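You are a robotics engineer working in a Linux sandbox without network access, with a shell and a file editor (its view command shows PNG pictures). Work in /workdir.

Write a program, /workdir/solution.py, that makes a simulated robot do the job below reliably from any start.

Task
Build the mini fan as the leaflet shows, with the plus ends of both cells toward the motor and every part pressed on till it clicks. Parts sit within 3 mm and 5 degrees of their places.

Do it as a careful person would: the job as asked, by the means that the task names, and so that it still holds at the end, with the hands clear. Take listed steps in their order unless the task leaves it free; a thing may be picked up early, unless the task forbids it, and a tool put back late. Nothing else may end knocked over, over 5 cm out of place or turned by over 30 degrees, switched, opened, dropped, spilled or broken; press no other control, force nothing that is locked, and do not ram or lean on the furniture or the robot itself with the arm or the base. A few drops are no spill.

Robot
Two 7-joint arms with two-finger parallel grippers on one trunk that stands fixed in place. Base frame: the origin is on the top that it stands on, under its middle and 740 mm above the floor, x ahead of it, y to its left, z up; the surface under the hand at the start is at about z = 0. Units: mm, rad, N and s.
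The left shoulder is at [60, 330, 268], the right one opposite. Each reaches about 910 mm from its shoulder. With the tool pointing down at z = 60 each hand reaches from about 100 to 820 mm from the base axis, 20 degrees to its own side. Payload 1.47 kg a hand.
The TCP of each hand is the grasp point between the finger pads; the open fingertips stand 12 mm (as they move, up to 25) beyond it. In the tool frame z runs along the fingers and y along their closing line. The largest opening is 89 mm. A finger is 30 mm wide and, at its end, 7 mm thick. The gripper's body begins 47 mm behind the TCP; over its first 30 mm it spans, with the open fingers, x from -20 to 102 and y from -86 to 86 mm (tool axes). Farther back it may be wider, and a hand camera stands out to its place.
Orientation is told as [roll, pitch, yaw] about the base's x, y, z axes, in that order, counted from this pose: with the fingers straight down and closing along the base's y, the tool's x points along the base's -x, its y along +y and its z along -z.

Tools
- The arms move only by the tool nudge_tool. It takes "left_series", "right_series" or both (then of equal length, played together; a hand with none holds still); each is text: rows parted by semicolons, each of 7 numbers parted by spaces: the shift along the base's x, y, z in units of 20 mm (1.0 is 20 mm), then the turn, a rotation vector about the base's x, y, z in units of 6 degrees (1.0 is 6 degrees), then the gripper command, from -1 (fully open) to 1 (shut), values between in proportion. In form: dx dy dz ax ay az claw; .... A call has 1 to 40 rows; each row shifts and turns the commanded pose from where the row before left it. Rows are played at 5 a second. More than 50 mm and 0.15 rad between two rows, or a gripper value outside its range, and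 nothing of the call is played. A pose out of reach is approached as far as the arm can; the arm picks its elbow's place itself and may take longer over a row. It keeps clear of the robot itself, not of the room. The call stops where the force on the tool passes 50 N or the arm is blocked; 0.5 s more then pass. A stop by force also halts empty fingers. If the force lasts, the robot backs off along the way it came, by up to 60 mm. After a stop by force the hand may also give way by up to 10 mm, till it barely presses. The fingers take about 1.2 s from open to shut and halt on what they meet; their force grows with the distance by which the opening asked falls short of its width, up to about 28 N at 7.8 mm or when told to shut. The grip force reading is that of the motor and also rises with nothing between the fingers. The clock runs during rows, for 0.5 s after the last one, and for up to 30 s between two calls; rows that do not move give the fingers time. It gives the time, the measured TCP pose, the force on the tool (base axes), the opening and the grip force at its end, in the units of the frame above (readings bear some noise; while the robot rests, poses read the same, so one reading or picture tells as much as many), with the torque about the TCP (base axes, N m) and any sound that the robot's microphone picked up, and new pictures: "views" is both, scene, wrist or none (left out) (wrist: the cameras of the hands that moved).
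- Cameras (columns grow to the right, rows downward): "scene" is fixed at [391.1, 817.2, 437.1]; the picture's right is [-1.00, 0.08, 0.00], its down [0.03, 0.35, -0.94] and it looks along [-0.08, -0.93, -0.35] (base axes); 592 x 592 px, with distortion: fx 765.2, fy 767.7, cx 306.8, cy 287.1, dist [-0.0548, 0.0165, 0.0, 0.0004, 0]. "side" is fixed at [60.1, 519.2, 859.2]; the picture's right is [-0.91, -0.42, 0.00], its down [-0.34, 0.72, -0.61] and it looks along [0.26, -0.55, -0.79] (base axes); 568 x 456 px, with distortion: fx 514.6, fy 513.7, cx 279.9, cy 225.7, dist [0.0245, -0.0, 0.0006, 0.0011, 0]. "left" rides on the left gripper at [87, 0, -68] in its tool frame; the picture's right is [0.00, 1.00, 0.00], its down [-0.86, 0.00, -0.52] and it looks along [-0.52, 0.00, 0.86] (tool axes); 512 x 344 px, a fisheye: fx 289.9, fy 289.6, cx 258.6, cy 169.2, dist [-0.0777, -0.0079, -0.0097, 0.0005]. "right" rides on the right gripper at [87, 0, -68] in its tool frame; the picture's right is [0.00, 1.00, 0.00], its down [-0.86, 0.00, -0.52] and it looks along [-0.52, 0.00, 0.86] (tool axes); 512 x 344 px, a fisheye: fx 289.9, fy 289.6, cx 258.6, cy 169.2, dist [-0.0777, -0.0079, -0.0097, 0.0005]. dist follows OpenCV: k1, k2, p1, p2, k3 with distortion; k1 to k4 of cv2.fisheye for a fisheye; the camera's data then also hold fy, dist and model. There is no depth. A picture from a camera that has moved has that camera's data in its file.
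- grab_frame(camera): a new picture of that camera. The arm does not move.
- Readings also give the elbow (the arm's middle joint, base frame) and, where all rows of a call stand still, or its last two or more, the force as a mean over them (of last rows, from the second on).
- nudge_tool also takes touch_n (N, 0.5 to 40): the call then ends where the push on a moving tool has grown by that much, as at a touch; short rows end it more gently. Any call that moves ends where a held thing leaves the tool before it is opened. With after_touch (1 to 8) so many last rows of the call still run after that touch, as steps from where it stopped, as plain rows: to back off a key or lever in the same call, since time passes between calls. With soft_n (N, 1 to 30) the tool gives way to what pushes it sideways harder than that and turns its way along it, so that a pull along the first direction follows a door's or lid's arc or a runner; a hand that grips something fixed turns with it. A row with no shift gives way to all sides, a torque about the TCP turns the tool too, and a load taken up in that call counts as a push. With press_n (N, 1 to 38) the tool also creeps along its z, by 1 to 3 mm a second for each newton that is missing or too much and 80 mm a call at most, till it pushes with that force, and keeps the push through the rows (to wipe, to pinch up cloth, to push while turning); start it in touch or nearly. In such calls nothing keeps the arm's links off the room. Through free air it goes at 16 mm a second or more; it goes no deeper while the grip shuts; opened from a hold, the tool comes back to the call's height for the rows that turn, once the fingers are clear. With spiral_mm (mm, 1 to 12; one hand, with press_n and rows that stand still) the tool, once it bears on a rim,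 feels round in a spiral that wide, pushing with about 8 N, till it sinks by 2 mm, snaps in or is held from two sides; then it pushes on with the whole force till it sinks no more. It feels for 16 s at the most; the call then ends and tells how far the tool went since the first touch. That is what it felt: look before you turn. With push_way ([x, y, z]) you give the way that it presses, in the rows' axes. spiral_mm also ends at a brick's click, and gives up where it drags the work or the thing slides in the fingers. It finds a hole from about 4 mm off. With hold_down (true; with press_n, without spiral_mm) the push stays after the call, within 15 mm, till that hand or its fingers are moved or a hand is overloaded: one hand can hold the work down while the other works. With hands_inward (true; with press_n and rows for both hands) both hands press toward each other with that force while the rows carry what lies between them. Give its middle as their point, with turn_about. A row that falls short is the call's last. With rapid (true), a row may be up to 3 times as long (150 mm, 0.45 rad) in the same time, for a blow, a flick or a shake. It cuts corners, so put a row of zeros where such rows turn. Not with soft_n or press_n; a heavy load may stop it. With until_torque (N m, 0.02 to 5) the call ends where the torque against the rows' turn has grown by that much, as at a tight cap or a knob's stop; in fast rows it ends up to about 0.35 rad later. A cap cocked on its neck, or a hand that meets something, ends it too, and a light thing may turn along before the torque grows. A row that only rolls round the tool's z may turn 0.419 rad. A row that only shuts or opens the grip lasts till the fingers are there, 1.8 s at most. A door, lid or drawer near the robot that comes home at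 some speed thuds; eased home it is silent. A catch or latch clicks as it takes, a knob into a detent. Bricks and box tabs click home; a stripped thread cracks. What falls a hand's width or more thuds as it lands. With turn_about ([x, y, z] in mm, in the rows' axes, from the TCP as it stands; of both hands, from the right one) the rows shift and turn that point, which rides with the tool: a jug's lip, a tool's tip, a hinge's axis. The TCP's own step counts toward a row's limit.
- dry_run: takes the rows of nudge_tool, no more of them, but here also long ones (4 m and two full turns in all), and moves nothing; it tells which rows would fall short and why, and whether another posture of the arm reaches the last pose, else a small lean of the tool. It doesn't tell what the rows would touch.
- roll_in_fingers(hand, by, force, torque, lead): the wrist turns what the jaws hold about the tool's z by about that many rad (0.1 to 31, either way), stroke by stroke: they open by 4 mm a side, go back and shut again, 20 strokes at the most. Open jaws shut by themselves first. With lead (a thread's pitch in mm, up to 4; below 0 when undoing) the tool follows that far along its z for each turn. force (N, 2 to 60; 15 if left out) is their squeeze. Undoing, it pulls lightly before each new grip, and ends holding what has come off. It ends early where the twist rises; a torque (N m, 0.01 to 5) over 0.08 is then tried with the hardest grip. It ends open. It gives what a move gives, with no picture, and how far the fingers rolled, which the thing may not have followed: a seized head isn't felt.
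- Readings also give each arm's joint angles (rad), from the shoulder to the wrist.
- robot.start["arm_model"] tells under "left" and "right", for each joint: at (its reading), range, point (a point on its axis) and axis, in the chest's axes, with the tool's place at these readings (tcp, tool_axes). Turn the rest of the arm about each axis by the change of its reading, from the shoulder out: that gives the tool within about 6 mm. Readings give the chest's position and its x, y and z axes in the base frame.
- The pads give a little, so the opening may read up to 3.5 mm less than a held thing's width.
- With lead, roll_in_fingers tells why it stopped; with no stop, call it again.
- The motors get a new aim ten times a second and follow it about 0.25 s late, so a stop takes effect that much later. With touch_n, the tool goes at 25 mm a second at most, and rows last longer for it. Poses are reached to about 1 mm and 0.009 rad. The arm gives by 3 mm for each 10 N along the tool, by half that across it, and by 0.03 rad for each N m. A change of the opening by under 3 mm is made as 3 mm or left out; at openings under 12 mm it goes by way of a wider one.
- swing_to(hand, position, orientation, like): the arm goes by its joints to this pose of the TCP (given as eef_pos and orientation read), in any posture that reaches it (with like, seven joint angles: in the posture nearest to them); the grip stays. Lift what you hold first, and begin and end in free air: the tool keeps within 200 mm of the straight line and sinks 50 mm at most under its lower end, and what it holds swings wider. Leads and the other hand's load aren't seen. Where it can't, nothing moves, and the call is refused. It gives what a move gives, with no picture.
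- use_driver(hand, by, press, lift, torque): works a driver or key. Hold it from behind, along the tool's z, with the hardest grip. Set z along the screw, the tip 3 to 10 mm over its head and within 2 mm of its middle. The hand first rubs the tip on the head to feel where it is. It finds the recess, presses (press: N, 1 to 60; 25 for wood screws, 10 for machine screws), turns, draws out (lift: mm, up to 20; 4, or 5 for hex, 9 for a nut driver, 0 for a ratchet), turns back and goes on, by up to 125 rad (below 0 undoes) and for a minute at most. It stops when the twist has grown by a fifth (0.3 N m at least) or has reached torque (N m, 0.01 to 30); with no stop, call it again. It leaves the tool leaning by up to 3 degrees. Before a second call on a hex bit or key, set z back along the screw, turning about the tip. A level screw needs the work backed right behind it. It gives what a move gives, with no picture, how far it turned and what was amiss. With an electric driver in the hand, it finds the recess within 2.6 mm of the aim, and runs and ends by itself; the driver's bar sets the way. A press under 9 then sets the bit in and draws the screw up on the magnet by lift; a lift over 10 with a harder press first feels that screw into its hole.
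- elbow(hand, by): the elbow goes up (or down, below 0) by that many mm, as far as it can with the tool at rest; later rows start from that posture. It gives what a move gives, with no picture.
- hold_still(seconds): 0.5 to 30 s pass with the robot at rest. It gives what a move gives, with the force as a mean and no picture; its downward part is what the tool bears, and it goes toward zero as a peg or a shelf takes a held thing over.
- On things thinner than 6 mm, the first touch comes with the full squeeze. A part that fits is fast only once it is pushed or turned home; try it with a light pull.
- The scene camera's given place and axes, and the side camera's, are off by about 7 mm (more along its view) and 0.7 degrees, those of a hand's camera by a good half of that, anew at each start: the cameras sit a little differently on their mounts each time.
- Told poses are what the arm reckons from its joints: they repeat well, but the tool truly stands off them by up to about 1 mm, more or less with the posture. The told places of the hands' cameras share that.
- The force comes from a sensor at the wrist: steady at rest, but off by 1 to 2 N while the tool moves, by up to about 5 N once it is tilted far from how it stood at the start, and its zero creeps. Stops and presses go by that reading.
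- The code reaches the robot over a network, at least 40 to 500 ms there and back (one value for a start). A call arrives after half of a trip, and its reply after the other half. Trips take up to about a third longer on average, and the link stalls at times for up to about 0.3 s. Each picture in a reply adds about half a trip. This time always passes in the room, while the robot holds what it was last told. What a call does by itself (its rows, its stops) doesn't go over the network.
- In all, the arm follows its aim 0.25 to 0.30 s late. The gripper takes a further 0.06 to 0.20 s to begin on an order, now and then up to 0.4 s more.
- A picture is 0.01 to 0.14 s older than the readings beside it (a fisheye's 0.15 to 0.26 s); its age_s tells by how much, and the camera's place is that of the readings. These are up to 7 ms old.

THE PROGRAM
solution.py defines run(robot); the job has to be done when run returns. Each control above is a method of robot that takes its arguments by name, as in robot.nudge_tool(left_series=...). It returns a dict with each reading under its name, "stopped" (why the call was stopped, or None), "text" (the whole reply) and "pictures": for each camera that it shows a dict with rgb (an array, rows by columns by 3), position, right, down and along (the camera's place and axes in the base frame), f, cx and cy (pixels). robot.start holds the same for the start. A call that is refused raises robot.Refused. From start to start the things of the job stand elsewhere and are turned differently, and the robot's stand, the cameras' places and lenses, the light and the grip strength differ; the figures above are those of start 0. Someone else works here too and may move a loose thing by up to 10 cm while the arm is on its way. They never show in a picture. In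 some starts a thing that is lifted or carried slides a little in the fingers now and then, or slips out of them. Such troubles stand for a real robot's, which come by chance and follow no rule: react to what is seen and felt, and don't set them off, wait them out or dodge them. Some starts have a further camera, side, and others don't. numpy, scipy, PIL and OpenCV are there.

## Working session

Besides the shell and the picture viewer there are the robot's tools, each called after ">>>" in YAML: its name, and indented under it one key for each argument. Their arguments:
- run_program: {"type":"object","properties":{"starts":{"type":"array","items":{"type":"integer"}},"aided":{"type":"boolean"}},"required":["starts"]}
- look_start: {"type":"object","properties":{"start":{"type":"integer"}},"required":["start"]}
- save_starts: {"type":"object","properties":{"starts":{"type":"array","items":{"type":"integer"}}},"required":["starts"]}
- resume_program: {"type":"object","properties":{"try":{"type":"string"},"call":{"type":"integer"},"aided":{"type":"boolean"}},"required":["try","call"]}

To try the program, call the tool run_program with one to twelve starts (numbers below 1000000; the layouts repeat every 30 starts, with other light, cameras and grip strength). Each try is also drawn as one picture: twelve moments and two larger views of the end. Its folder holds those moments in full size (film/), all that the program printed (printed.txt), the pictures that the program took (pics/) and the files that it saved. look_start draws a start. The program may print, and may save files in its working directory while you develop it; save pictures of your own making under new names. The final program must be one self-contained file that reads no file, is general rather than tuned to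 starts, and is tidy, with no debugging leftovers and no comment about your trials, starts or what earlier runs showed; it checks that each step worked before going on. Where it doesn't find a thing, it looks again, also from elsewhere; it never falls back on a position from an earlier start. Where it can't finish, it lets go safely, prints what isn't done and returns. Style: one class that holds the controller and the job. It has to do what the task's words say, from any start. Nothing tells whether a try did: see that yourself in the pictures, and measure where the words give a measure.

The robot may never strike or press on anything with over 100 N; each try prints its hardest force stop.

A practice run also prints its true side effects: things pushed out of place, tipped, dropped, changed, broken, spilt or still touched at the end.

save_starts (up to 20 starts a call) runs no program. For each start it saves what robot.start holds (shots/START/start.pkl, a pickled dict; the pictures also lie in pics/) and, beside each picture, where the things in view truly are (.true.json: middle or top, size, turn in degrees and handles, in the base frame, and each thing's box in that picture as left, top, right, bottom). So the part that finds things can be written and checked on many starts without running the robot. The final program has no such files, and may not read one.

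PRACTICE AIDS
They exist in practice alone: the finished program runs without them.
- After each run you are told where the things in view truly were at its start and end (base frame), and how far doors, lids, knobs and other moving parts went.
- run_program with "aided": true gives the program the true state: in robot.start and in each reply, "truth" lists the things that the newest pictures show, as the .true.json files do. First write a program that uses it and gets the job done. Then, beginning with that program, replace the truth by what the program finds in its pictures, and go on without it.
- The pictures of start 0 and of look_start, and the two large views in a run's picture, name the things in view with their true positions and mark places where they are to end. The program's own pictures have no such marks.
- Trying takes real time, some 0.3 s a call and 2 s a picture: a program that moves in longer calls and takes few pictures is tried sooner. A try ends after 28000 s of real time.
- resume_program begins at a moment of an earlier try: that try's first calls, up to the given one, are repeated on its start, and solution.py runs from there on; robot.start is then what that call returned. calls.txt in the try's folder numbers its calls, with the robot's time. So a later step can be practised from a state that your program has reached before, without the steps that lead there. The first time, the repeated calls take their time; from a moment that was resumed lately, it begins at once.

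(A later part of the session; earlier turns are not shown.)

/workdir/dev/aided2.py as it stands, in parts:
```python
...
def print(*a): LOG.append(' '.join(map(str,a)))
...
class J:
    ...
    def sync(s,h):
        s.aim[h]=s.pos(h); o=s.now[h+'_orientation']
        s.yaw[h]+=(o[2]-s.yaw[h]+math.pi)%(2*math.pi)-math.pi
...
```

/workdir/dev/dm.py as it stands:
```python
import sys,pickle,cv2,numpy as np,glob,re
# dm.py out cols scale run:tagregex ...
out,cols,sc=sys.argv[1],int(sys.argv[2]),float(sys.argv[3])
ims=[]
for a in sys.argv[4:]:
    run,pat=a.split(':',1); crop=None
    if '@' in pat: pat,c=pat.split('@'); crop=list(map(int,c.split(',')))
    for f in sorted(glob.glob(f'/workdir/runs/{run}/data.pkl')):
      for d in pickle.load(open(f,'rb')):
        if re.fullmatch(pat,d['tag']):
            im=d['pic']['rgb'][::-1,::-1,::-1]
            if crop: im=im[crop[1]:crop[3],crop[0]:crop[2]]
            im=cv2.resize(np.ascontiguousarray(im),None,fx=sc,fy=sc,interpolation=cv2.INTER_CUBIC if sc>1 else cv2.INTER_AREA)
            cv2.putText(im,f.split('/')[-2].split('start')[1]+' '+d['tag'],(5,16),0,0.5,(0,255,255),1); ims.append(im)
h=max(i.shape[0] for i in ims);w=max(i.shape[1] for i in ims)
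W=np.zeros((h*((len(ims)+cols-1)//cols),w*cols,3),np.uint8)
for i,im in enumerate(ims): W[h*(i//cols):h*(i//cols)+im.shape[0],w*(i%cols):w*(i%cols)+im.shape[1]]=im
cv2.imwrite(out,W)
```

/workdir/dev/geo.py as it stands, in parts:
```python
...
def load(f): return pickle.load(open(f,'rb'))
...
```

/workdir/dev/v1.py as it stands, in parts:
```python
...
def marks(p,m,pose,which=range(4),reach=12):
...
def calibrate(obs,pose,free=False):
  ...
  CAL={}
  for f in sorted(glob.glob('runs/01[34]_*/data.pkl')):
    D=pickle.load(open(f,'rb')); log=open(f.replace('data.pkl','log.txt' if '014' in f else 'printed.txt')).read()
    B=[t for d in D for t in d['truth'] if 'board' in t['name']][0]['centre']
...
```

```bash
cd /workdir; python dev/dm.py m1.png 3 1.0 '014_start5:over_r|0motor_look0|0motor_look1|0motor_down|0motor_grip|0motor_over|1dish_look0|1dish_look1|1dish_down|1dish_over|2propeller_look0|2propeller_look1'; python dev/dm.py m2.png 3 1.0 '014_start5:2propeller_down|2propeller_over|3cage_look0|3cage_look1|3cage_down|3cage_over|4cell_look0|4cell_look1|4cell_down|4cell_over|6cover_look0|6cover_look1|6cover_down|6cover_over|6cover_done'; cat runs/014_start5/log.txt | cut -c1-260 | head -80
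```

```text
board [350. -25.]
home left [-0.654, -0.644, -0.04, 2.286, -0.023, 1.494, -2.255] [279.6 519.6 340. ]
home right [-0.651, -0.637, -0.044, 2.279, -0.024, 1.503, -2.257] [ 279.8 -519.8  340. ]
board z right 25.08 [-2.2 -0.8  5.2]
0motor right 258.11818998280614
   0motor_look0 41.1 tcp [295.2, -195.6, 120.1] true [280.0, -195.0, 42.0] rel [-15.2, 0.6, -78.1] -90.0 0 w 88.9 g 0.0
   0motor_look1 44.2 tcp [281.4, -196.2, 99.3] true [280.0, -195.0, 42.0] rel [-1.4, 1.2, -57.3] -90.0 0 w 88.9 g 0.0
   0motor_down 47.6 tcp [279.8, -195.1, 66.6] true [280.0, -195.0, 42.0] rel [0.2, 0.1, -24.6] -90.0 0 w 34.7 g 0.0
   0motor_grip 49.1 tcp [279.8, -195.1, 66.7] true [280.0, -195.0, 42.0] rel [0.2, 0.1, -24.7] -90.0 1 w 14.8 g 27.7
   g 27.3 14.8
   0motor_over 53.0 tcp [352.4, -87.9, 102.5] true [353.0, -88.0, 78.0] rel [0.6, -0.1, -24.5] -90.0 1 w 14.8 g 28.3
       64.9 heard: snap
    0motor snap 15.2:0 13.8:-0 11.7:-0 9.3:0 8.0:-0 5.3:-0 3.1:0 1.9:0 1.2:4(0.3,0.6|-0,-1|0.01) 1.2:5(0.3,0.5|-0,0|0.02) 1.1:10(0.3,0.5|-0,-2|-0.03) 1.0:12(0.3,0.4|0,-1|0.02) -0.3:16(0.0,0.3|-2,-2|-0.05) [0.  0.3]
   0motor_in 65.7 tcp [351.8, -86.5, 69.5] true [352.0, -86.0, 45.0] rel [0.2, 0.5, -24.5] -90.0 0 w 14.8 g 28.0
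   0motor_done 69.2 tcp [359.7, 4.2, 134.7] true [352.0, -86.0, 45.0] rel [-7.7, -90.2, -89.7] -90.0 0 w 88.9 g 0.0
1dish right 232.86262044390037
   1dish_look0 73.2 tcp [299.9, -269.4, 120.4] true [285.0, -270.0, 31.0] rel [-14.9, -0.6, -89.4] -90.0 0 w 88.9 g 0.1
   1dish_look1 76.3 tcp [285.2, -269.0, 100.2] true [285.0, -270.0, 31.0] rel [-0.2, -1.0, -69.2] -90.0 0 w 88.9 g 0.0
   1dish_down 79.3 tcp [285.2, -269.7, 49.0] true [285.0, -270.0, 31.0] rel [-0.2, -0.3, -18.0] -90.0 0 w 78.0 g 0.1
   1dish_grip 81.3 tcp [285.2, -269.7, 49.2] true [285.0, -270.0, 31.0] rel [-0.2, -0.3, -18.2] -90.0 0 w 58.1 g 27.2
   g 27.3 58.1
   1dish_over 85.3 tcp [352.5, -86.2, 95.5] true [353.0, -86.0, 77.0] rel [0.5, 0.2, -18.5] -90.0 0 w 58.1 g 27.0
       97.9 heard: snap
    1dish snap 14.8:0 12.5:0 10.4:0 8.9:0 6.7:0 4.8:0 2.4:0 1.5:2(-0.5,0.1|-0,0|-0.02) 1.5:3(-0.5,0.1|0,0|0.00) 1.4:6(-0.2,0.3|-1,-1|-0.04) 1.3:10(-0.1,0.3|-2,-0|-0.04) 1.3:11(-0.2,0.3|1,-1|-0.05) 0.3:13(-0.3,-0.1|-0,-0|-0.03) [-0.3 -0.1]
   1dish_in 98.7 tcp [351.6, -86.8, 65.6] true [352.0, -87.0, 47.0] rel [0.4, -0.2, -18.6] -90.0 0 w 58.1 g 27.3
   1dish_done 103.2 tcp [361.3, 3.1, 135.3] true [352.0, -87.0, 47.0] rel [-9.3, -90.1, -88.3] -90.0 0 w 88.9 g 0.1
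2propeller right 340.14702703389895
   2propeller_look0 107.9 tcp [385.9, -189.5, 121.0] true [370.0, -190.0, 41.0] rel [-15.9, -0.5, -80.0] -90.0 0 w 88.9 g 0.0
   2propeller_look1 111.2 tcp [371.6, -189.1, 101.1] true [370.0, -190.0, 41.0] rel [-1.6, -0.9, -60.1] -90.0 0 w 88.9 g 0.1
   2propeller_down 114.7 tcp [370.2, -189.9, 59.8] true [370.0, -190.0, 41.0] rel [-0.2, -0.1, -18.8] -90.0 0 w 65.9 g 0.0
   2propeller_grip 117.0 tcp [370.2, -189.9, 59.8] true [370.0, -190.0, 41.0] rel [-0.2, -0.1, -18.8] -90.0 0 w 46.0 g 27.2
   g 27.6 46.0
   2propeller_over 120.7 tcp [351.9, -87.0, 95.6] true [352.0, -87.0, 76.0] rel [0.1, 0.0, -19.6] -90.0 0 w 46.0 g 27.4
       131.3 heard: snap
    2propeller snap 9.5:0 7.2:0 6.6:4(0.0,0.7|-1,-2|-0.04) 4.3:-0 3.2:0 2.1:-0 1.5:1 1.4:3(-0.7,0.5|-0,-1|0.03) 1.4:4(-0.7,0.3|0,0|0.07) 1.3:6(-0.6,0.2|-0,0|0.05) 1.2:9(-0.5,0.2|-1,-0|0.03) 0.0:12(-0.7,0.3|-1,-1|0.02) [-0.7  0.3]
   2propeller_in 132.2 tcp [351.4, -86.3, 79.9] true [351.0, -86.0, 61.0] rel [-0.4, 0.3, -18.9] -90.0 0 w 46.0 g 27.6
   2propeller_done 135.9 tcp [359.7, 3.9, 134.7] true [352.0, -86.0, 61.0] rel [-7.7, -89.9, -73.7] -90.0 0 w 88.9 g 0.1
3cage right 330.49205739321485
   3cage_look0 140.5 tcp [399.1, -268.6, 120.4] true [385.0, -270.0, 36.0] rel [-14.1, -1.4, -84.4] -90.0 0 w 88.9 g 0.1
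   3cage_look1 143.9 tcp [384.9, -268.7, 100.0] true [385.0, -270.0, 36.0] rel [0.1, -1.3, -64.0] -90.0 0 w 88.9 g 0.1
   3cage_down 147.4 tcp [384.9, -269.3, 48.5] true [385.0, -270.0, 36.0] rel [0.1, -0.7, -12.5] -90.0 0 w 78.8 g 0.0
   3cage_grip 149.4 tcp [384.9, -269.3, 48.5] true [385.0, -270.0, 36.0] rel [0.1, -0.7, -12.5] -90.0 0 w 59.3 g 27.4
   g 27.6 59.3
   3cage_over 153.9 tcp [351.8, -86.7, 98.0] true [352.0, -87.0, 86.0] rel [0.2, -0.3, -12.0] -90.0 0 w 59.3 g 27.1
       161.7 heard: snap
    3cage snap 7.3:0 4.8:-0 3.8:-0 1.5:-0 1.2:4(0.2,0.0|-1,0|0.02) 1.2:6(0.2,0.0|-1,0|0.02) 1.1:8(0.0,0.0|0,-0|-0.02) 1.1:10(0.0,0.2|-0,-1|-0.03) 0.0:12(-0.4,0.0|-0,0|-0.01) [-0.4  0. ]
   3cage_in 162.5 tcp [351.7, -87.2, 72.5] true [352.0, -87.0, 60.0] rel [0.3, 0.2, -12.5] -90.0 0 w 59.3 g 27.8
   3cage_done 167.8 tcp [360.1, 3.4, 134.7] true [352.0, -87.0, 60.0] rel [-8.1, -90.4, -74.7] -90.0 0 w 88.9 g 0.0
4cell right 570.1973342624464
   4cell_look0 171.8 tcp [330.3, 179.2, 120.3] true [315.0, 180.0, 32.0] rel [-15.3, 0.8, -88.3] -90.0 2 w 88.9 g 0.1
   4cell_look1 174.9 tcp [315.3, 179.5, 99.2] true [315.0, 180.0, 32.0] rel [-0.3, 0.5, -67.2] -90.0 2 w 88.9 g 0.1
   4cell_down 178.7 tcp [314.3, 180.2, 53.4] true [315.0, 180.0, 32.0] rel [0.7, -0.2, -21.4] -90.0 2 w 33.9 g 0.0
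   4cell_grip 181.2 tcp [314.3, 180.1, 53.8] true [314.0, 180.0, 32.0] rel [-0.3, -0.1, -21.8] -90.0 3 w 14.0 g 28.0
   g 28.0 14.0
   4cell_over 185.4 tcp [358.8, 1.0, 90.1] true [359.0, 1.0, 69.0] rel [0.2, 0.0, -21.1] -90.0 3 w 14.0 g 27.5
       197.6 heard: snap
    4cell snap 16.4:0 15.4:0 12.7:0 10.6:-0 9.0:0 6.7:0 5.4:2(0.4,-0.3|-0,0|-0.01) 5.1:2(0.0,-0.3|2,0|-0.01) 4.2:4(-0.3,-0.3|0,-1|0.02) 3.9:6(-0.2,-0.2|-0,-1|0.01) 3.2:6(-0.4,-0.1|1,1|0.02) 1.6:5(-0.4,-0.4|1,1|0.01) -0.5:7(-0.2,-0.2|-1,-1|-0.08) [-0.2 -0.2]
   4cell_in 198.4 tcp [359.7, 0.5, 65.4] true [360.0, 1.0, 44.0] rel [0.3, 0.5, -21.4] -90.0 3 w 14.0 g 27.7
   4cell_done 202.2 tcp [360.3, 3.1, 135.1] true [360.0, 1.0, 44.0] rel [-0.3, -2.1, -91.1] -90.0 3 w 88.9 g 0.1
5cell right 549.6589851899084
   5cell_look0 206.1 tcp [279.6, 180.4, 121.0] true [265.0, 180.0, 32.0] rel [-14.6, -0.4, -89.0] -90.0 3 w 88.9 g 0.0
   5cell_look1 209.2 tcp [265.6, 180.3, 100.4] true [265.0, 180.0, 32.0] rel [-0.6, -0.3, -68.4] -90.0 3 w 88.9 g 0.0
   5cell_down 212.6 tcp [265.3, 180.2, 53.1] true [265.0, 180.0, 32.0] rel [-0.3, -0.2, -21.1] -90.0 3 w 33.9 g 0.1
   5cell_grip 214.1 tcp [265.0, 180.3, 53.0] true [265.0, 180.0, 32.0] rel [0.0, -0.3, -21.0] -90.0 2 w 14.0 g 28.0
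   g 28.2 14.0
   5cell_over 217.4 tcp [360.1, 56.1, 88.4] true [360.0, 56.0, 68.0] rel [-0.1, -0.1, -20.4] -90.0 2 w 14.0 g 27.8
       227.9 heard: snap
    5cell snap 15.9:0 13.9:0 12.3:0 10.1:-0 8.1:0 6.3:1 4.8:4(-0.3,-0.3|-1,-1|0.01) 4.8:4(-0.3,-0.4|0,1|0.00) 4.3:5(-0.3,-0.4|-0,0|0.03) 2.8:5(-0.5,-0.2|-0,0|0.03) 1.9:5(-0.2,-0.3|0,0|-0.03) 0.8:5(-0.3,-0.3|0,0|0.01) [-0.3 -0.3]
   5cell_in 228.7 tcp [359.7, 56.6, 65.5] true [360.0, 56.0, 45.0] rel [0.3, -0.6, -20.5] -90.0 2 w 14.0 g 28.5
   5cell_done 232.2 tcp [359.9, 3.2, 134.1] true [359.0, 0.0, 44.0] rel [-0.9, -3.2, -90.1] -90.0 3 w 88.9 g 0.0
6cover right 624.2595614005444
   6cover_look0 236.1 tcp [434.7, 178.8, 119.5] true [420.0, 180.0, 35.0] rel [-14.7, 1.2, -84.5] -90.0 0 w 88.9 g 0.1
   6cover_look1 239.2 tcp [420.0, 179.8, 100.0] true [420.0, 180.0, 35.0] rel [0.0, 0.2, -65.0] -90.0 0 w 88.9 g 0.0
   6cover_down 242.7 tcp [420.0, 180.0, 55.4] true [420.0, 180.0, 35.0] rel [0.0, 0.0, -20.4] -90.0 0 w 46.0 g 0.0
   6cover_grip 244.2 tcp [419.9, 180.0, 56.4] true [420.0, 180.0, 36.0] rel [0.1, 0.0, -20.4] -90.0 0 w 25.7 g 28.3
   g 27.9 25.7
   6cover_over 247.7 tcp [359.5, 29.2, 91.8] true [360.0, 30.0, 72.0] rel [0.5, 0.8, -19.8] -90.0 0 w 25.7 g 27.9
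       260.8 heard: snap
    6cover snap 18.3:0 15.9:0 14.0:0 11.6:0 10.6:0 8.5:0 6.4:0 4.5:0 1.4:0 0.7:0 0.2:4(0.2,0.2|-1,-1|-0.01) 0.2:7(0.2,0.1|-1,-0|-0.05) 0.0:8(0.0,0.1|0,0|-0.08) -0.1:13(0.1,-0.0|-1,0|-0.08) -0.2:14(0.1,-0.1|0,0|-0.06) -1.1:16(-0.1,-0.1|-1,-1|-0.17) [-0.1 -0.1]
   6cover_in 261.6 tcp [360.0, 28.6, 65.4] true [360.0, 29.0, 45.0] rel [0.0, 0.4, -20.4] -90.0 0 w 25.7 g 28.1
```

View /workdir/m1.png

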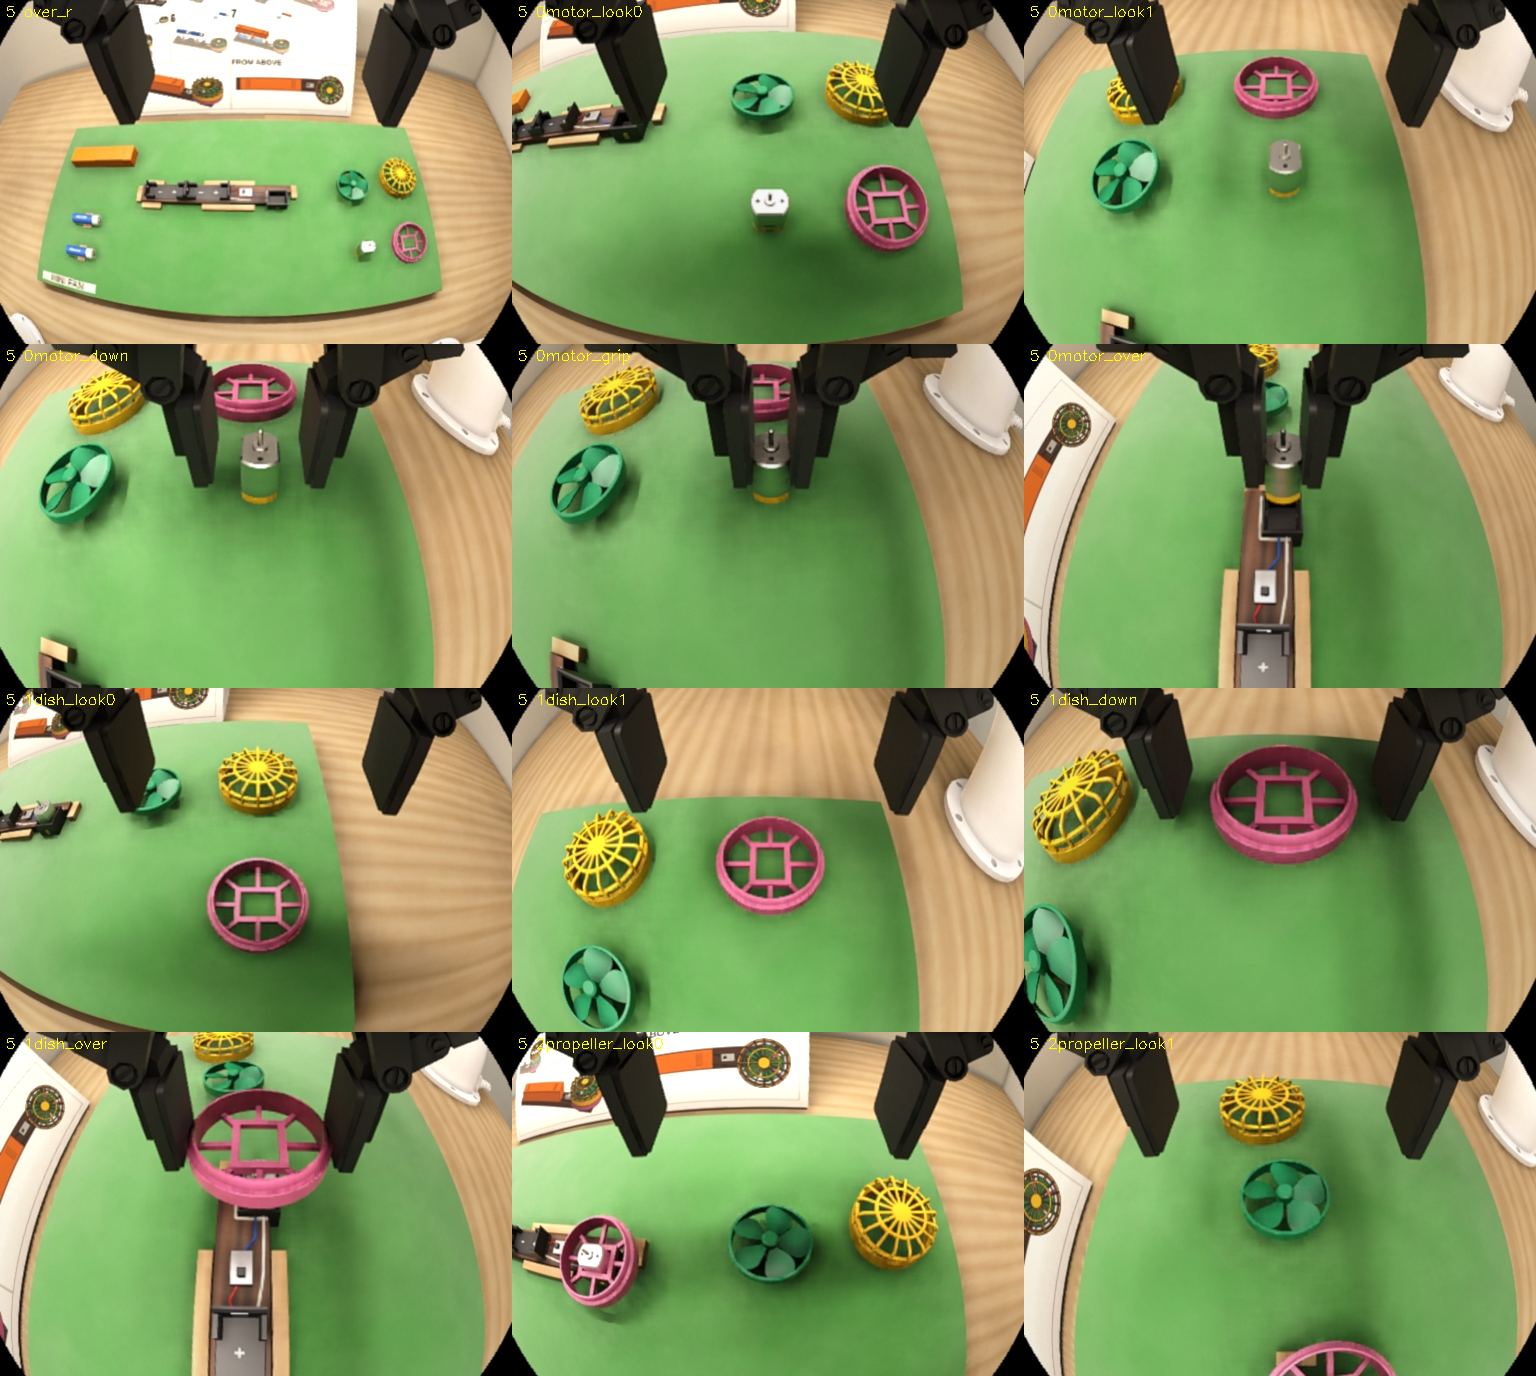

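View /workdir/m2.png

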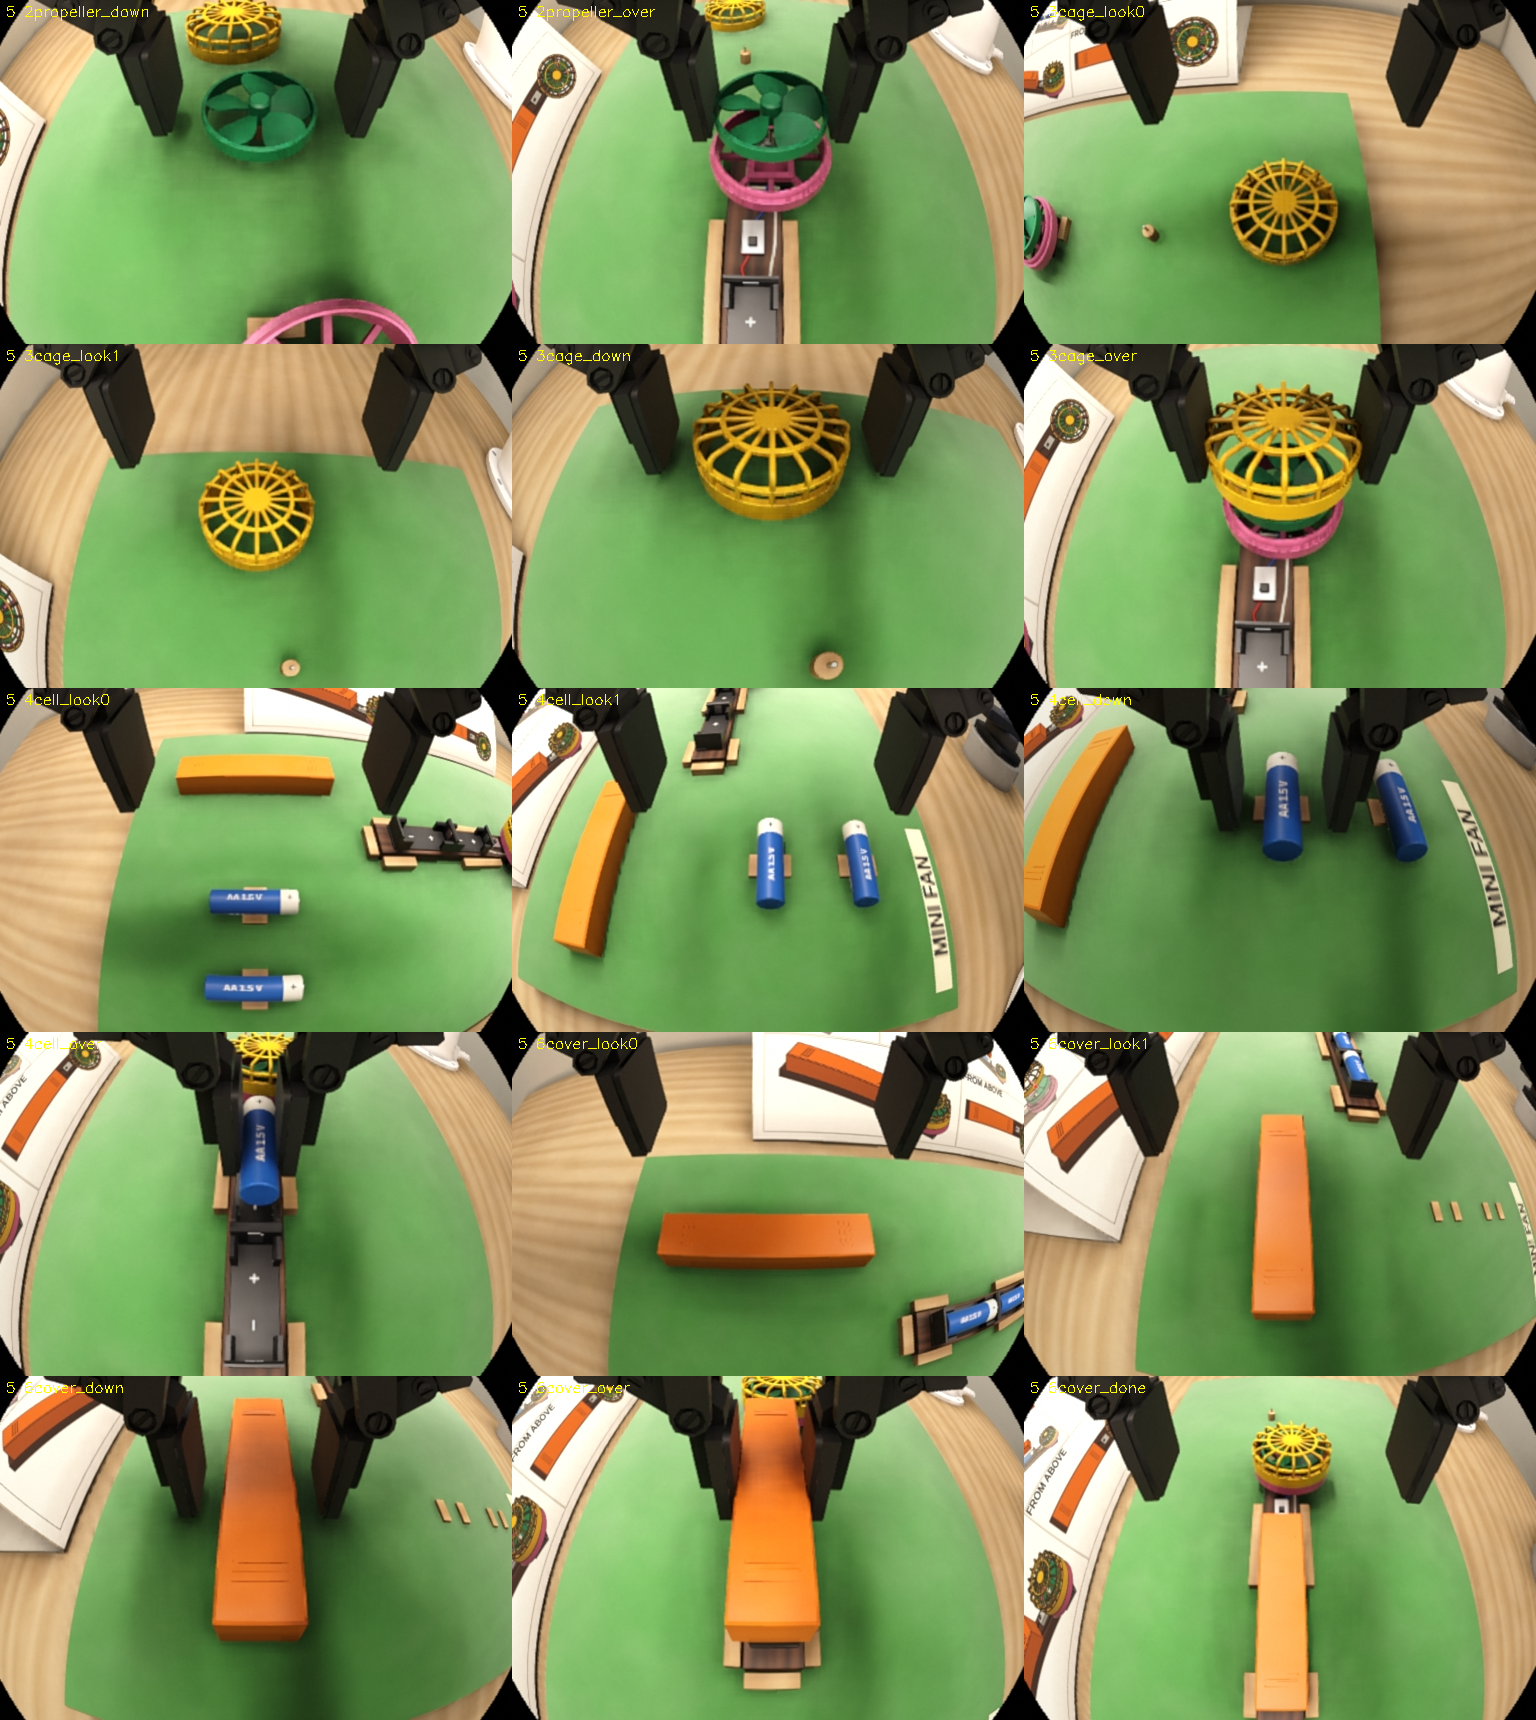

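```bash
cd /workdir; cat > t.py <<'E'
import sys; sys.path.insert(0,'dev')
from v1 import *
import v1
for f in sorted(glob.glob('runs/01[34]_*/data.pkl')):
    D=pickle.load(open(f,'rb')); log=open(f.replace('data.pkl','log.txt' if '014' in f else 'printed.txt')).read()
    B=[t for d in D for t in d['truth'] if 'board' in t['name']][0]['centre']
    for h in('right','left'):
        V=[d for d in D if d['hand']==h and d['tag'].startswith('cal')]
        if not V: continue
        bz=float(log.split('board z '+h)[1].split()[0])
        pose=np.array([B[0]+10,B[1]+53.7,bz+11.5,0]); obs=[]
        for d in V:
            for k,(uv,pk,ro) in marks(d['pic'],np.zeros(6),pose).items(): obs.append((d['pic'],k,uv))
        v,res=calibrate(obs,pose)
        print(f,h,v[:3].round(1),np.degrees(v[3:6]).round(2))
        for i,d in enumerate(V):
            print('    ',d['tag'],d['state']['time_s'],d['pic'].get('age_s'),res[4*i:4*i+4].mean(0).round(2),res[4*i:4*i+4].std(0).round(2), np.round(d['state'][h+'_orientation'],4))
print(V[0]['pic'].keys()); print({k:v for k,v in V[0]['pic'].items() if k!='rgb'})
E
python t.py
```

```text
runs/013_start3/data.pkl right [ 6.  -0.6  0.8] [ 0.02  0.26 -0.01]
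     cal0 29.0 0.175 [-0.56 -0.11] [0.11 0.07] [ 0.002 -0.002 -1.572]
     cal1 30.3 0.19 [-0.06 -0.14] [0.06 0.17] [-0.002 -0.002 -1.573]
     cal2 33.5 0.189 [-0.07  0.52] [0.09 0.02] [ 0.004  0.002 -0.002]
     cal3 35.6 0.175 [ 0.23 -0.05] [0.1  0.07] [ 0.002  0.002 -0.004]
     cal4 41.2 0.185 [ 0.4  -1.13] [0.12 0.32] [-2.000e-03 -5.000e-03  3.133e+00]
     cal5 42.4 0.17 [-0.    0.61] [0.35 0.1 ] [-3.000e-03 -5.000e-03  3.136e+00]
runs/013_start3/data.pkl left [-2.2 -1.7 -1.1] [-0.29  0.09 -0.02]
     cal0 191.2 0.242 [-0.67 -0.21] [0.09 0.11] [-0.003  0.     1.574]
     cal1 192.5 0.238 [-0.   -0.21] [0.08 0.16] [-0.003 -0.002  1.574]
     cal2 195.8 0.227 [0.02 0.04] [0.18 0.11] [0. 0. 0.]
     cal3 197.0 0.235 [ 1.46 -0.02] [0.2  0.21] [ 0.002 -0.003  0.   ]
     cal4 202.5 0.234 [0.21 0.03] [0.12 0.04] [-3.00e-03  2.00e-03 -3.14e+00]
     cal5 203.8 0.23 [-0.38  0.85] [0.29 0.07] [-5.00e-03 -2.00e-03  3.14e+00]
runs/013_start8/data.pkl right [-0.2  1.  -5.6] [-0.2   0.01  0.19]
     cal0 25.3 0.229 [1.47 0.8 ] [0.13 0.16] [ 0.003  0.002 -1.572]
     cal1 26.8 0.214 [-0.19 -0.17] [0.1  0.19] [ 0.     0.002 -1.569]
     cal2 30.2 0.225 [-0.1  -0.03] [0.08 0.11] [0.    0.002 0.008]
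     cal3 31.7 0.21 [ 0.16 -0.23] [0.18 0.16] [0.002 0.    0.005]
     cal4 37.2 0.232 [-0.02 -0.06] [0.18 0.17] [-3.00e-03  2.00e-03  3.14e+00]
     cal5 38.6 0.235 [-0.2   0.09] [0.06 0.17] [-0.005  0.    -3.142]
runs/013_start8/data.pkl left [-1.8 -1.5 -6.5] [-0.4   0.23 -0.77]
     cal0 172.5 0.24 [-0.56 -0.25] [0.1  0.23] [-0.004 -0.002  1.578]
     cal1 173.9 0.243 [-0.21  0.36] [0.16 0.57] [-0.002 -0.002  1.578]
     cal2 177.2 0.243 [ 0.1  -0.57] [0.13 0.29] [-0.004  0.005  0.009]
     cal3 178.6 0.255 [0.24 0.09] [0.25 0.13] [-0.002 -0.003  0.004]
     cal4 184.2 0.244 [0.03 0.11] [0.24 0.07] [-4.000e-03  2.000e-03 -3.128e+00]
     cal5 185.6 0.256 [0.22 0.13] [0.15 0.12] [-0.005  0.    -3.131]
runs/014_start1/data.pkl right [ 2.4  1.6 -2.9] [-0.37  0.25  0.06]
     cal0 26.1 0.193 [ 0.07 -0.18] [0.12 0.19] [-2.000e-03  2.000e-03  3.136e+00]
     cal1 27.4 0.188 [-0.11  0.33] [0.18 0.07] [-2.000e-03  0.000e+00  3.142e+00]
     cal2 30.7 0.174 [-0.33 -0.26] [0.2 0.1] [-3.000e-03 -1.000e-03 -1.571e+00]
     cal3 34.1 0.179 [-0.16  0.21] [0.07 0.11] [ 0.     0.    -0.004]
     cal4 35.6 0.197 [ 0.13 -0.35] [0.09 0.07] [ 0.     0.    -0.004]
     cal5 38.9 0.195 [0.51 0.19] [0.14 0.08] [ 0.     0.002 -1.573]
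runs/014_start15/data.pkl right [ -0.3  -2.  -13.2] [-0.12 -0.4  -0.05]
     cal0 31.3 0.207 [0.   0.05] [0.11 0.06] [2.00e-03 5.00e-03 3.14e+00]
     cal1 33.2 0.224 [0.02 0.49] [0.08 0.12] [0.00e+00 2.00e-03 3.14e+00]
     cal2 37.1 0.217 [ 0.14 -0.23] [0.13 0.07] [-0.003 -0.002 -1.571]
     cal3 41.0 0.197 [-0.12  0.03] [0.16 0.12] [-0.002  0.002 -0.001]
     cal4 42.9 0.214 [-0.25 -0.01] [0.03 0.12] [ 0.002  0.    -0.002]
     cal5 46.6 0.221 [ 0.16 -0.3 ] [0.05 0.31] [ 2.000e-03  1.000e-03 -1.575e+00]
runs/014_start15/data.pkl left [ 4.4  0.8 -1.3] [ 0.28 -0.03 -1.53]
     cal0 328.7 0.234 [ 1.35 -3.28] [3.47 5.43] [-2.00e-03 -2.00e-03  3.14e+00]
     cal1 330.6 0.231 [ 0.16 -2.05] [0.55 3.87] [-2.00e-03 -6.00e-03  3.14e+00]
     cal2 334.5 0.234 [4.33 0.33] [4.24 1.32] [0.    0.003 1.564]
     cal3 338.3 0.227 [-0.57 -0.38] [2.96 2.78] [ 0.002  0.005 -0.005]
     cal4 340.4 0.241 [-1.14 -2.42] [1.64 4.67] [ 0.    -0.002 -0.003]
     cal5 344.3 0.244 [-1.52  0.54] [1.29 2.22] [-0.002  0.     1.572]
runs/014_start2/data.pkl right [ 0.1 -0.   0.3] [-0.56  0.08 -0.55]
     cal0 26.4 0.218 [0.21 0.04] [0.33 0.16] [-2.00e-03  3.00e-03  3.14e+00]
     cal1 27.6 0.218 [-0.04  0.19] [0.03 0.09] [-3.000e-03  2.000e-03 -3.138e+00]
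     cal2 30.8 0.207 [ 0.44 -0.01] [0.06 0.26] [ 0.     0.    -1.571]
     cal3 34.0 0.206 [-0.05 -0.13] [0.15 0.13] [-0.002 -0.002  0.004]
     cal4 35.3 0.212 [-0.11  0.33] [0.05 0.09] [ 0.    -0.002  0.   ]
     cal5 38.5 0.202 [-0.26 -0.54] [0.19 0.09] [-0.002  0.    -1.572]
runs/014_start25/data.pkl right [0.6 0.3 0.3] [ 0.04 -0.01 -0.26]
     cal0 28.8 0.253 [ 0.07 -0.16] [0.12 0.08] [-2.00e-03 -2.00e-03  3.14e+00]
     cal1 30.8 0.254 [0.02 0.02] [0.05 0.2 ] [-3.000e-03 -4.000e-03 -3.138e+00]
     cal2 34.8 0.25 [-0.17  0.04] [0.04 0.09] [ 0.    -0.003 -1.571]
     cal3 38.6 0.249 [0.06 0.28] [0.19 0.16] [-0.002 -0.003  0.   ]
     cal4 40.5 0.236 [ 0.12 -0.18] [0.06 0.12] [ 0.    -0.003 -0.002]
     cal5 44.3 0.232 [-0.09  0.07] [0.07 0.06] [ 0.002 -0.002 -1.573]
runs/014_start4/data.pkl right [-0.9 -0.4  8.3] [-0.42  0.43 -0.72]
     cal0 27.9 0.211 [0.55 0.16] [0.52 0.2 ] [2.000e-03 2.000e-03 3.138e+00]
     cal1 29.2 0.216 [-0.85  0.07] [0.28 0.13] [ 0.    0.   -3.14]
     cal2 32.5 0.232 [ 0.07 -0.03] [0.03 0.19] [-0.004 -0.002 -1.574]
     cal3 35.8 0.229 [-1.2  -0.19] [0.28 0.15] [-0.002  0.    -0.002]
     cal4 37.0 0.23 [0.34 0.17] [0.17 0.15] [ 0.    -0.002 -0.002]
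     cal5 40.3 0.216 [ 0.16 -0.15] [0.08 0.13] [-0.003 -0.002 -1.574]
runs/014_start4/data.pkl left [-0.4  0.7 -2.3] [-0.43  0.13  0.25]
     cal0 89.0 0.188 [-0.1  -0.17] [0.13 0.1 ] [ 0.     0.005 -3.129]
     cal1 90.3 0.203 [0.22 0.16] [0.4  0.11] [-2.000e-03  0.000e+00 -3.133e+00]
     cal2 93.5 0.186 [-0.35 -0.  ] [0.07 0.16] [-0.003  0.004  1.58 ]
     cal3 97.0 0.186 [0.02 0.05] [0.08 0.14] [-0.003  0.     0.005]
     cal4 99.0 0.181 [-0.08 -0.05] [0.11 0.15] [-0.004  0.     0.007]
     cal5 103.1 0.198 [0.46 0.03] [0.09 0.1 ] [-0.003  0.     1.576]
runs/014_start5/data.pkl right [ 0.7 -3.3  5.6] [-2.32  0.72  0.09]
     cal0 25.6 0.236 [ 0.11 -0.04] [0.28 0.17] [-2.00e-03  5.00e-03  3.14e+00]
     cal1 26.7 0.246 [-0.6   0.09] [0.64 0.25] [-4.00e-03  2.00e-03 -3.14e+00]
     cal2 29.8 0.232 [0.32 0.26] [0.28 1.18] [-1.000e-03 -5.000e-03 -1.569e+00]
     cal3 33.0 0.251 [-0.14 -0.65] [0.15 0.23] [-0.001 -0.002  0.   ]
     cal4 34.1 0.251 [0.57 1.19] [0.72 0.09] [ 0.    -0.004 -0.002]
     cal5 37.2 0.26 [-0.11 -0.38] [0.1  0.82] [-0.002 -0.004 -1.572]
runs/014_start6/data.pkl right [ 3.7 -1.4 -8.2] [ 0.18  0.32 -0.19]
     cal0 29.9 0.171 [0.09 0.03] [0.09 0.13] [-2.000e-03  0.000e+00 -3.141e+00]
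     cal1 31.7 0.187 [-0.24  0.04] [0.08 0.17] [-2.000e-03 -4.000e-03 -3.136e+00]
     cal2 35.5 0.182 [-0.02 -0.1 ] [0.13 0.12] [-0.002  0.    -1.567]
     cal3 39.3 0.18 [-0.24  0.03] [0.14 0.06] [-0.002 -0.001  0.005]
     cal4 41.1 0.176 [ 0.22 -0.17] [0.15 0.13] [ 0.    -0.003  0.004]
     cal5 45.1 0.174 [0.15 0.13] [0.06 0.02] [ 0.    -0.002 -1.571]
runs/014_start7/data.pkl right [-1.3 -2.5  1.2] [-0.45  0.4   0.63]
     cal0 29.8 0.214 [0.   0.07] [0.12 0.17] [-4.000e-03  3.000e-03  3.138e+00]
     cal1 31.8 0.212 [-0.15 -0.2 ] [0.05 0.15] [-4.00e-03  3.00e-03  3.14e+00]
     cal2 35.5 0.196 [0.14 0.  ] [0.09 0.09] [ 0.    -0.002 -1.571]
     cal3 39.5 0.216 [-0.08 -0.27] [0.1  0.09] [ 0.    -0.003 -0.003]
     cal4 41.3 0.199 [0.31 0.17] [0.22 0.11] [ 0.002 -0.005 -0.007]
     cal5 45.1 0.216 [-0.1   0.23] [0.12 0.1 ] [ 0.    -0.002 -1.573]Traceback (most recent call last):
  File "/workdir/t.py", line 18, in <module>
    print(V[0]['pic'].keys()); print({k:v for k,v in V[0]['pic'].items() if k!='rgb'})
          ~^^^
IndexError: list index out of range
```

```bash
cd /workdir; python dev/dm.py m1.png 8 2.4 '014_start[1246]:0motor_look0@215,165,295,250' '014_start[7]:0motor_look0@215,165,295,250' '014_start*5:0motor_look0@215,165,295,250' '014_start[1246]:0motor_look1@215,120,295,205' '014_start[7]:0motor_look1@215,120,295,205' '014_start*5:0motor_look1@215,120,295,205' '014_start[1246]:0motor_down@215,75,295,175' '014_start[7]:0motor_down@215,75,295,175' '014_start*5:0motor_down@215,75,295,175' '014_start[1246]:0motor_over@215,75,295,175' '014_start[7]:0motor_over@215,75,295,175' '014_start*5:0motor_over@215,75,295,175'; ls runs/005_start0 runs/005_start0/pics | head -60
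```

```text
runs/005_start0:
cage0.pkl
cage1.pkl
cage2.pkl
cage3.pkl
calls.txt
dish0.pkl
dish1.pkl
dish2.pkl
dish3.pkl
film
film.png
motor0.pkl
motor1.pkl
motor2.pkl
motor3.pkl
pics
printed.txt
prop0.pkl
prop1.pkl
prop2.pkl
prop3.pkl
solution.py
v00.pkl
v01.pkl
v02.pkl
v03.pkl
v04.pkl
v05.pkl
v06.pkl
v07.pkl
v08.pkl
v09.pkl
v10.pkl
v11.pkl
v12.pkl
v13.pkl
v14.pkl
v15.pkl
v16.pkl
v17.pkl
v18.pkl
v19.pkl
v20.pkl
v21.pkl
v22.pkl
v23.pkl

runs/005_start0/pics:
000_left.json
000_left.png
000_right.json
000_right.png
000_scene.json
000_scene.png
000_side.json
000_side.png
033_right.json
033_right.png
036_right.json
```

View /workdir/m1.png

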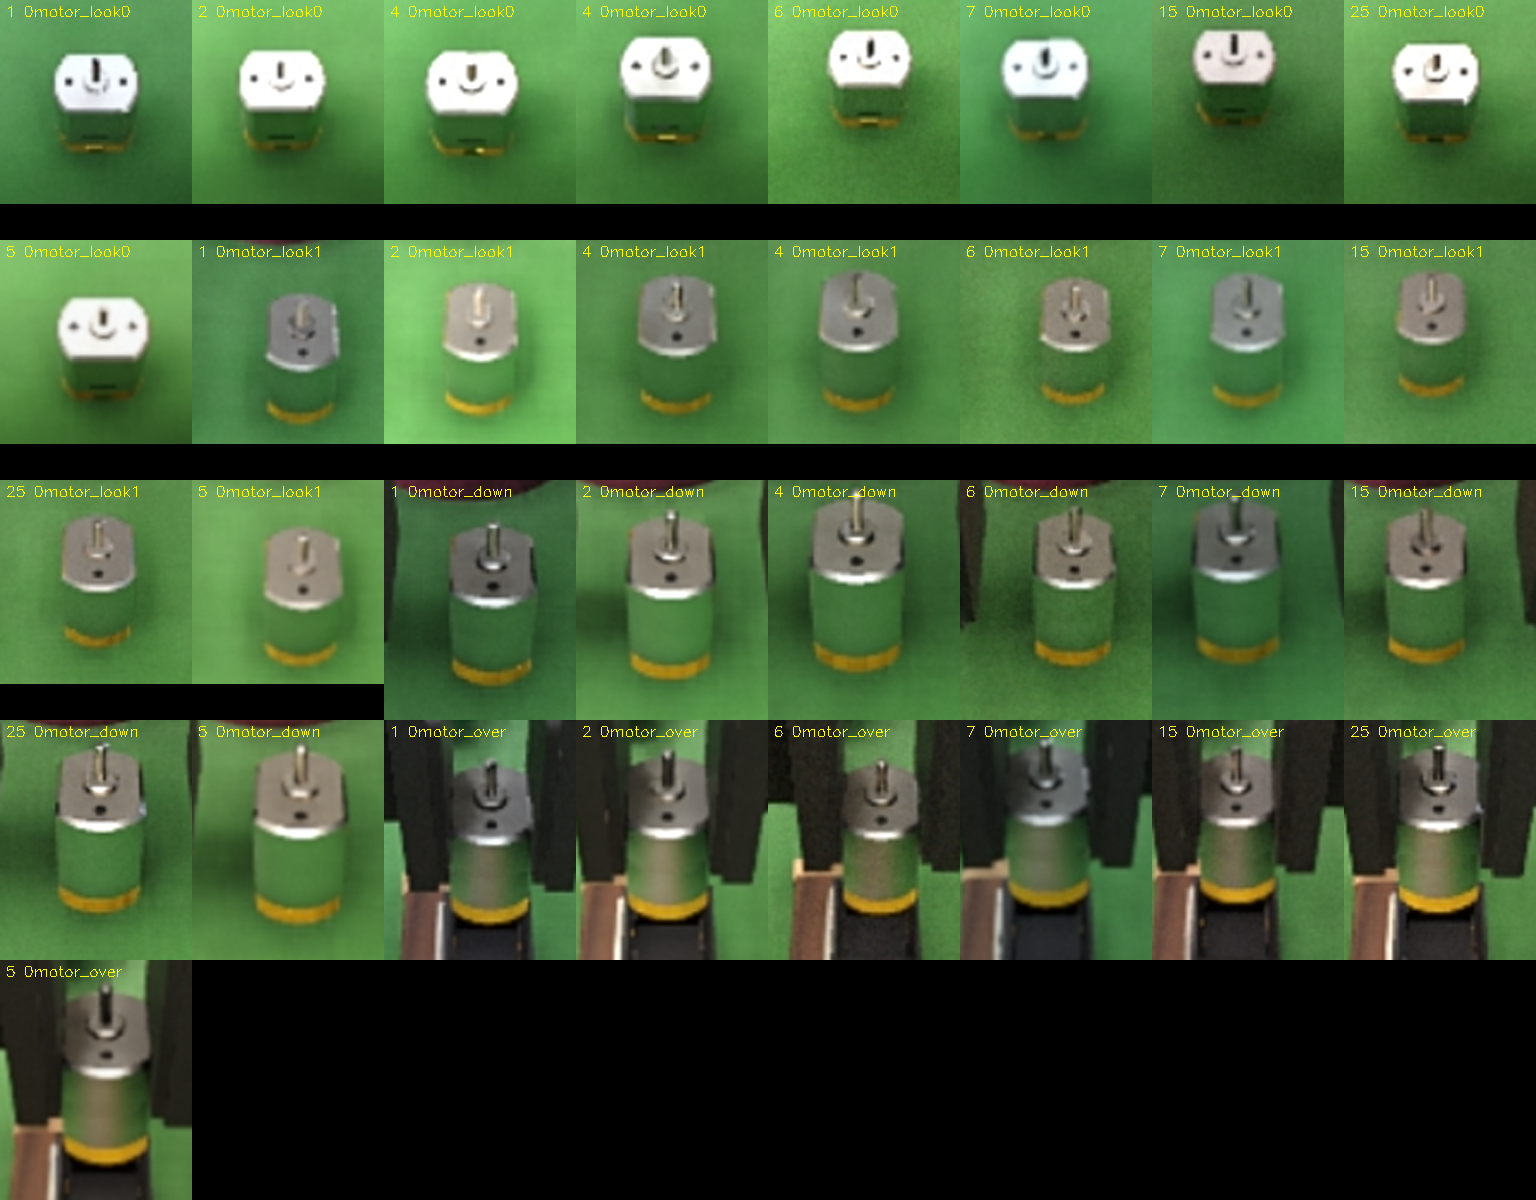

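```bash
cd /workdir; python dev/dm.py m1.png 4 2.0 '014_start[12]:1dish_down@160,30,350,190' '014_start[12]:1dish_over@160,30,350,190' '014_start[12]:2propeller_down@160,30,350,190' '014_start[12]:2propeller_over@160,30,350,190' '014_start[12]:3cage_down@160,30,350,190' '014_start[12]:3cage_over@160,30,350,190' '014_start[12]:4cell_down@160,30,350,190' '014_start[12]:5cell_over@160,30,350,190'; python dev/dm.py m2.png 3 1.0 '*:.*lost' '014_start[1678]:over_.' '013_start8:2prop.*'
```

```text
(no output)
```

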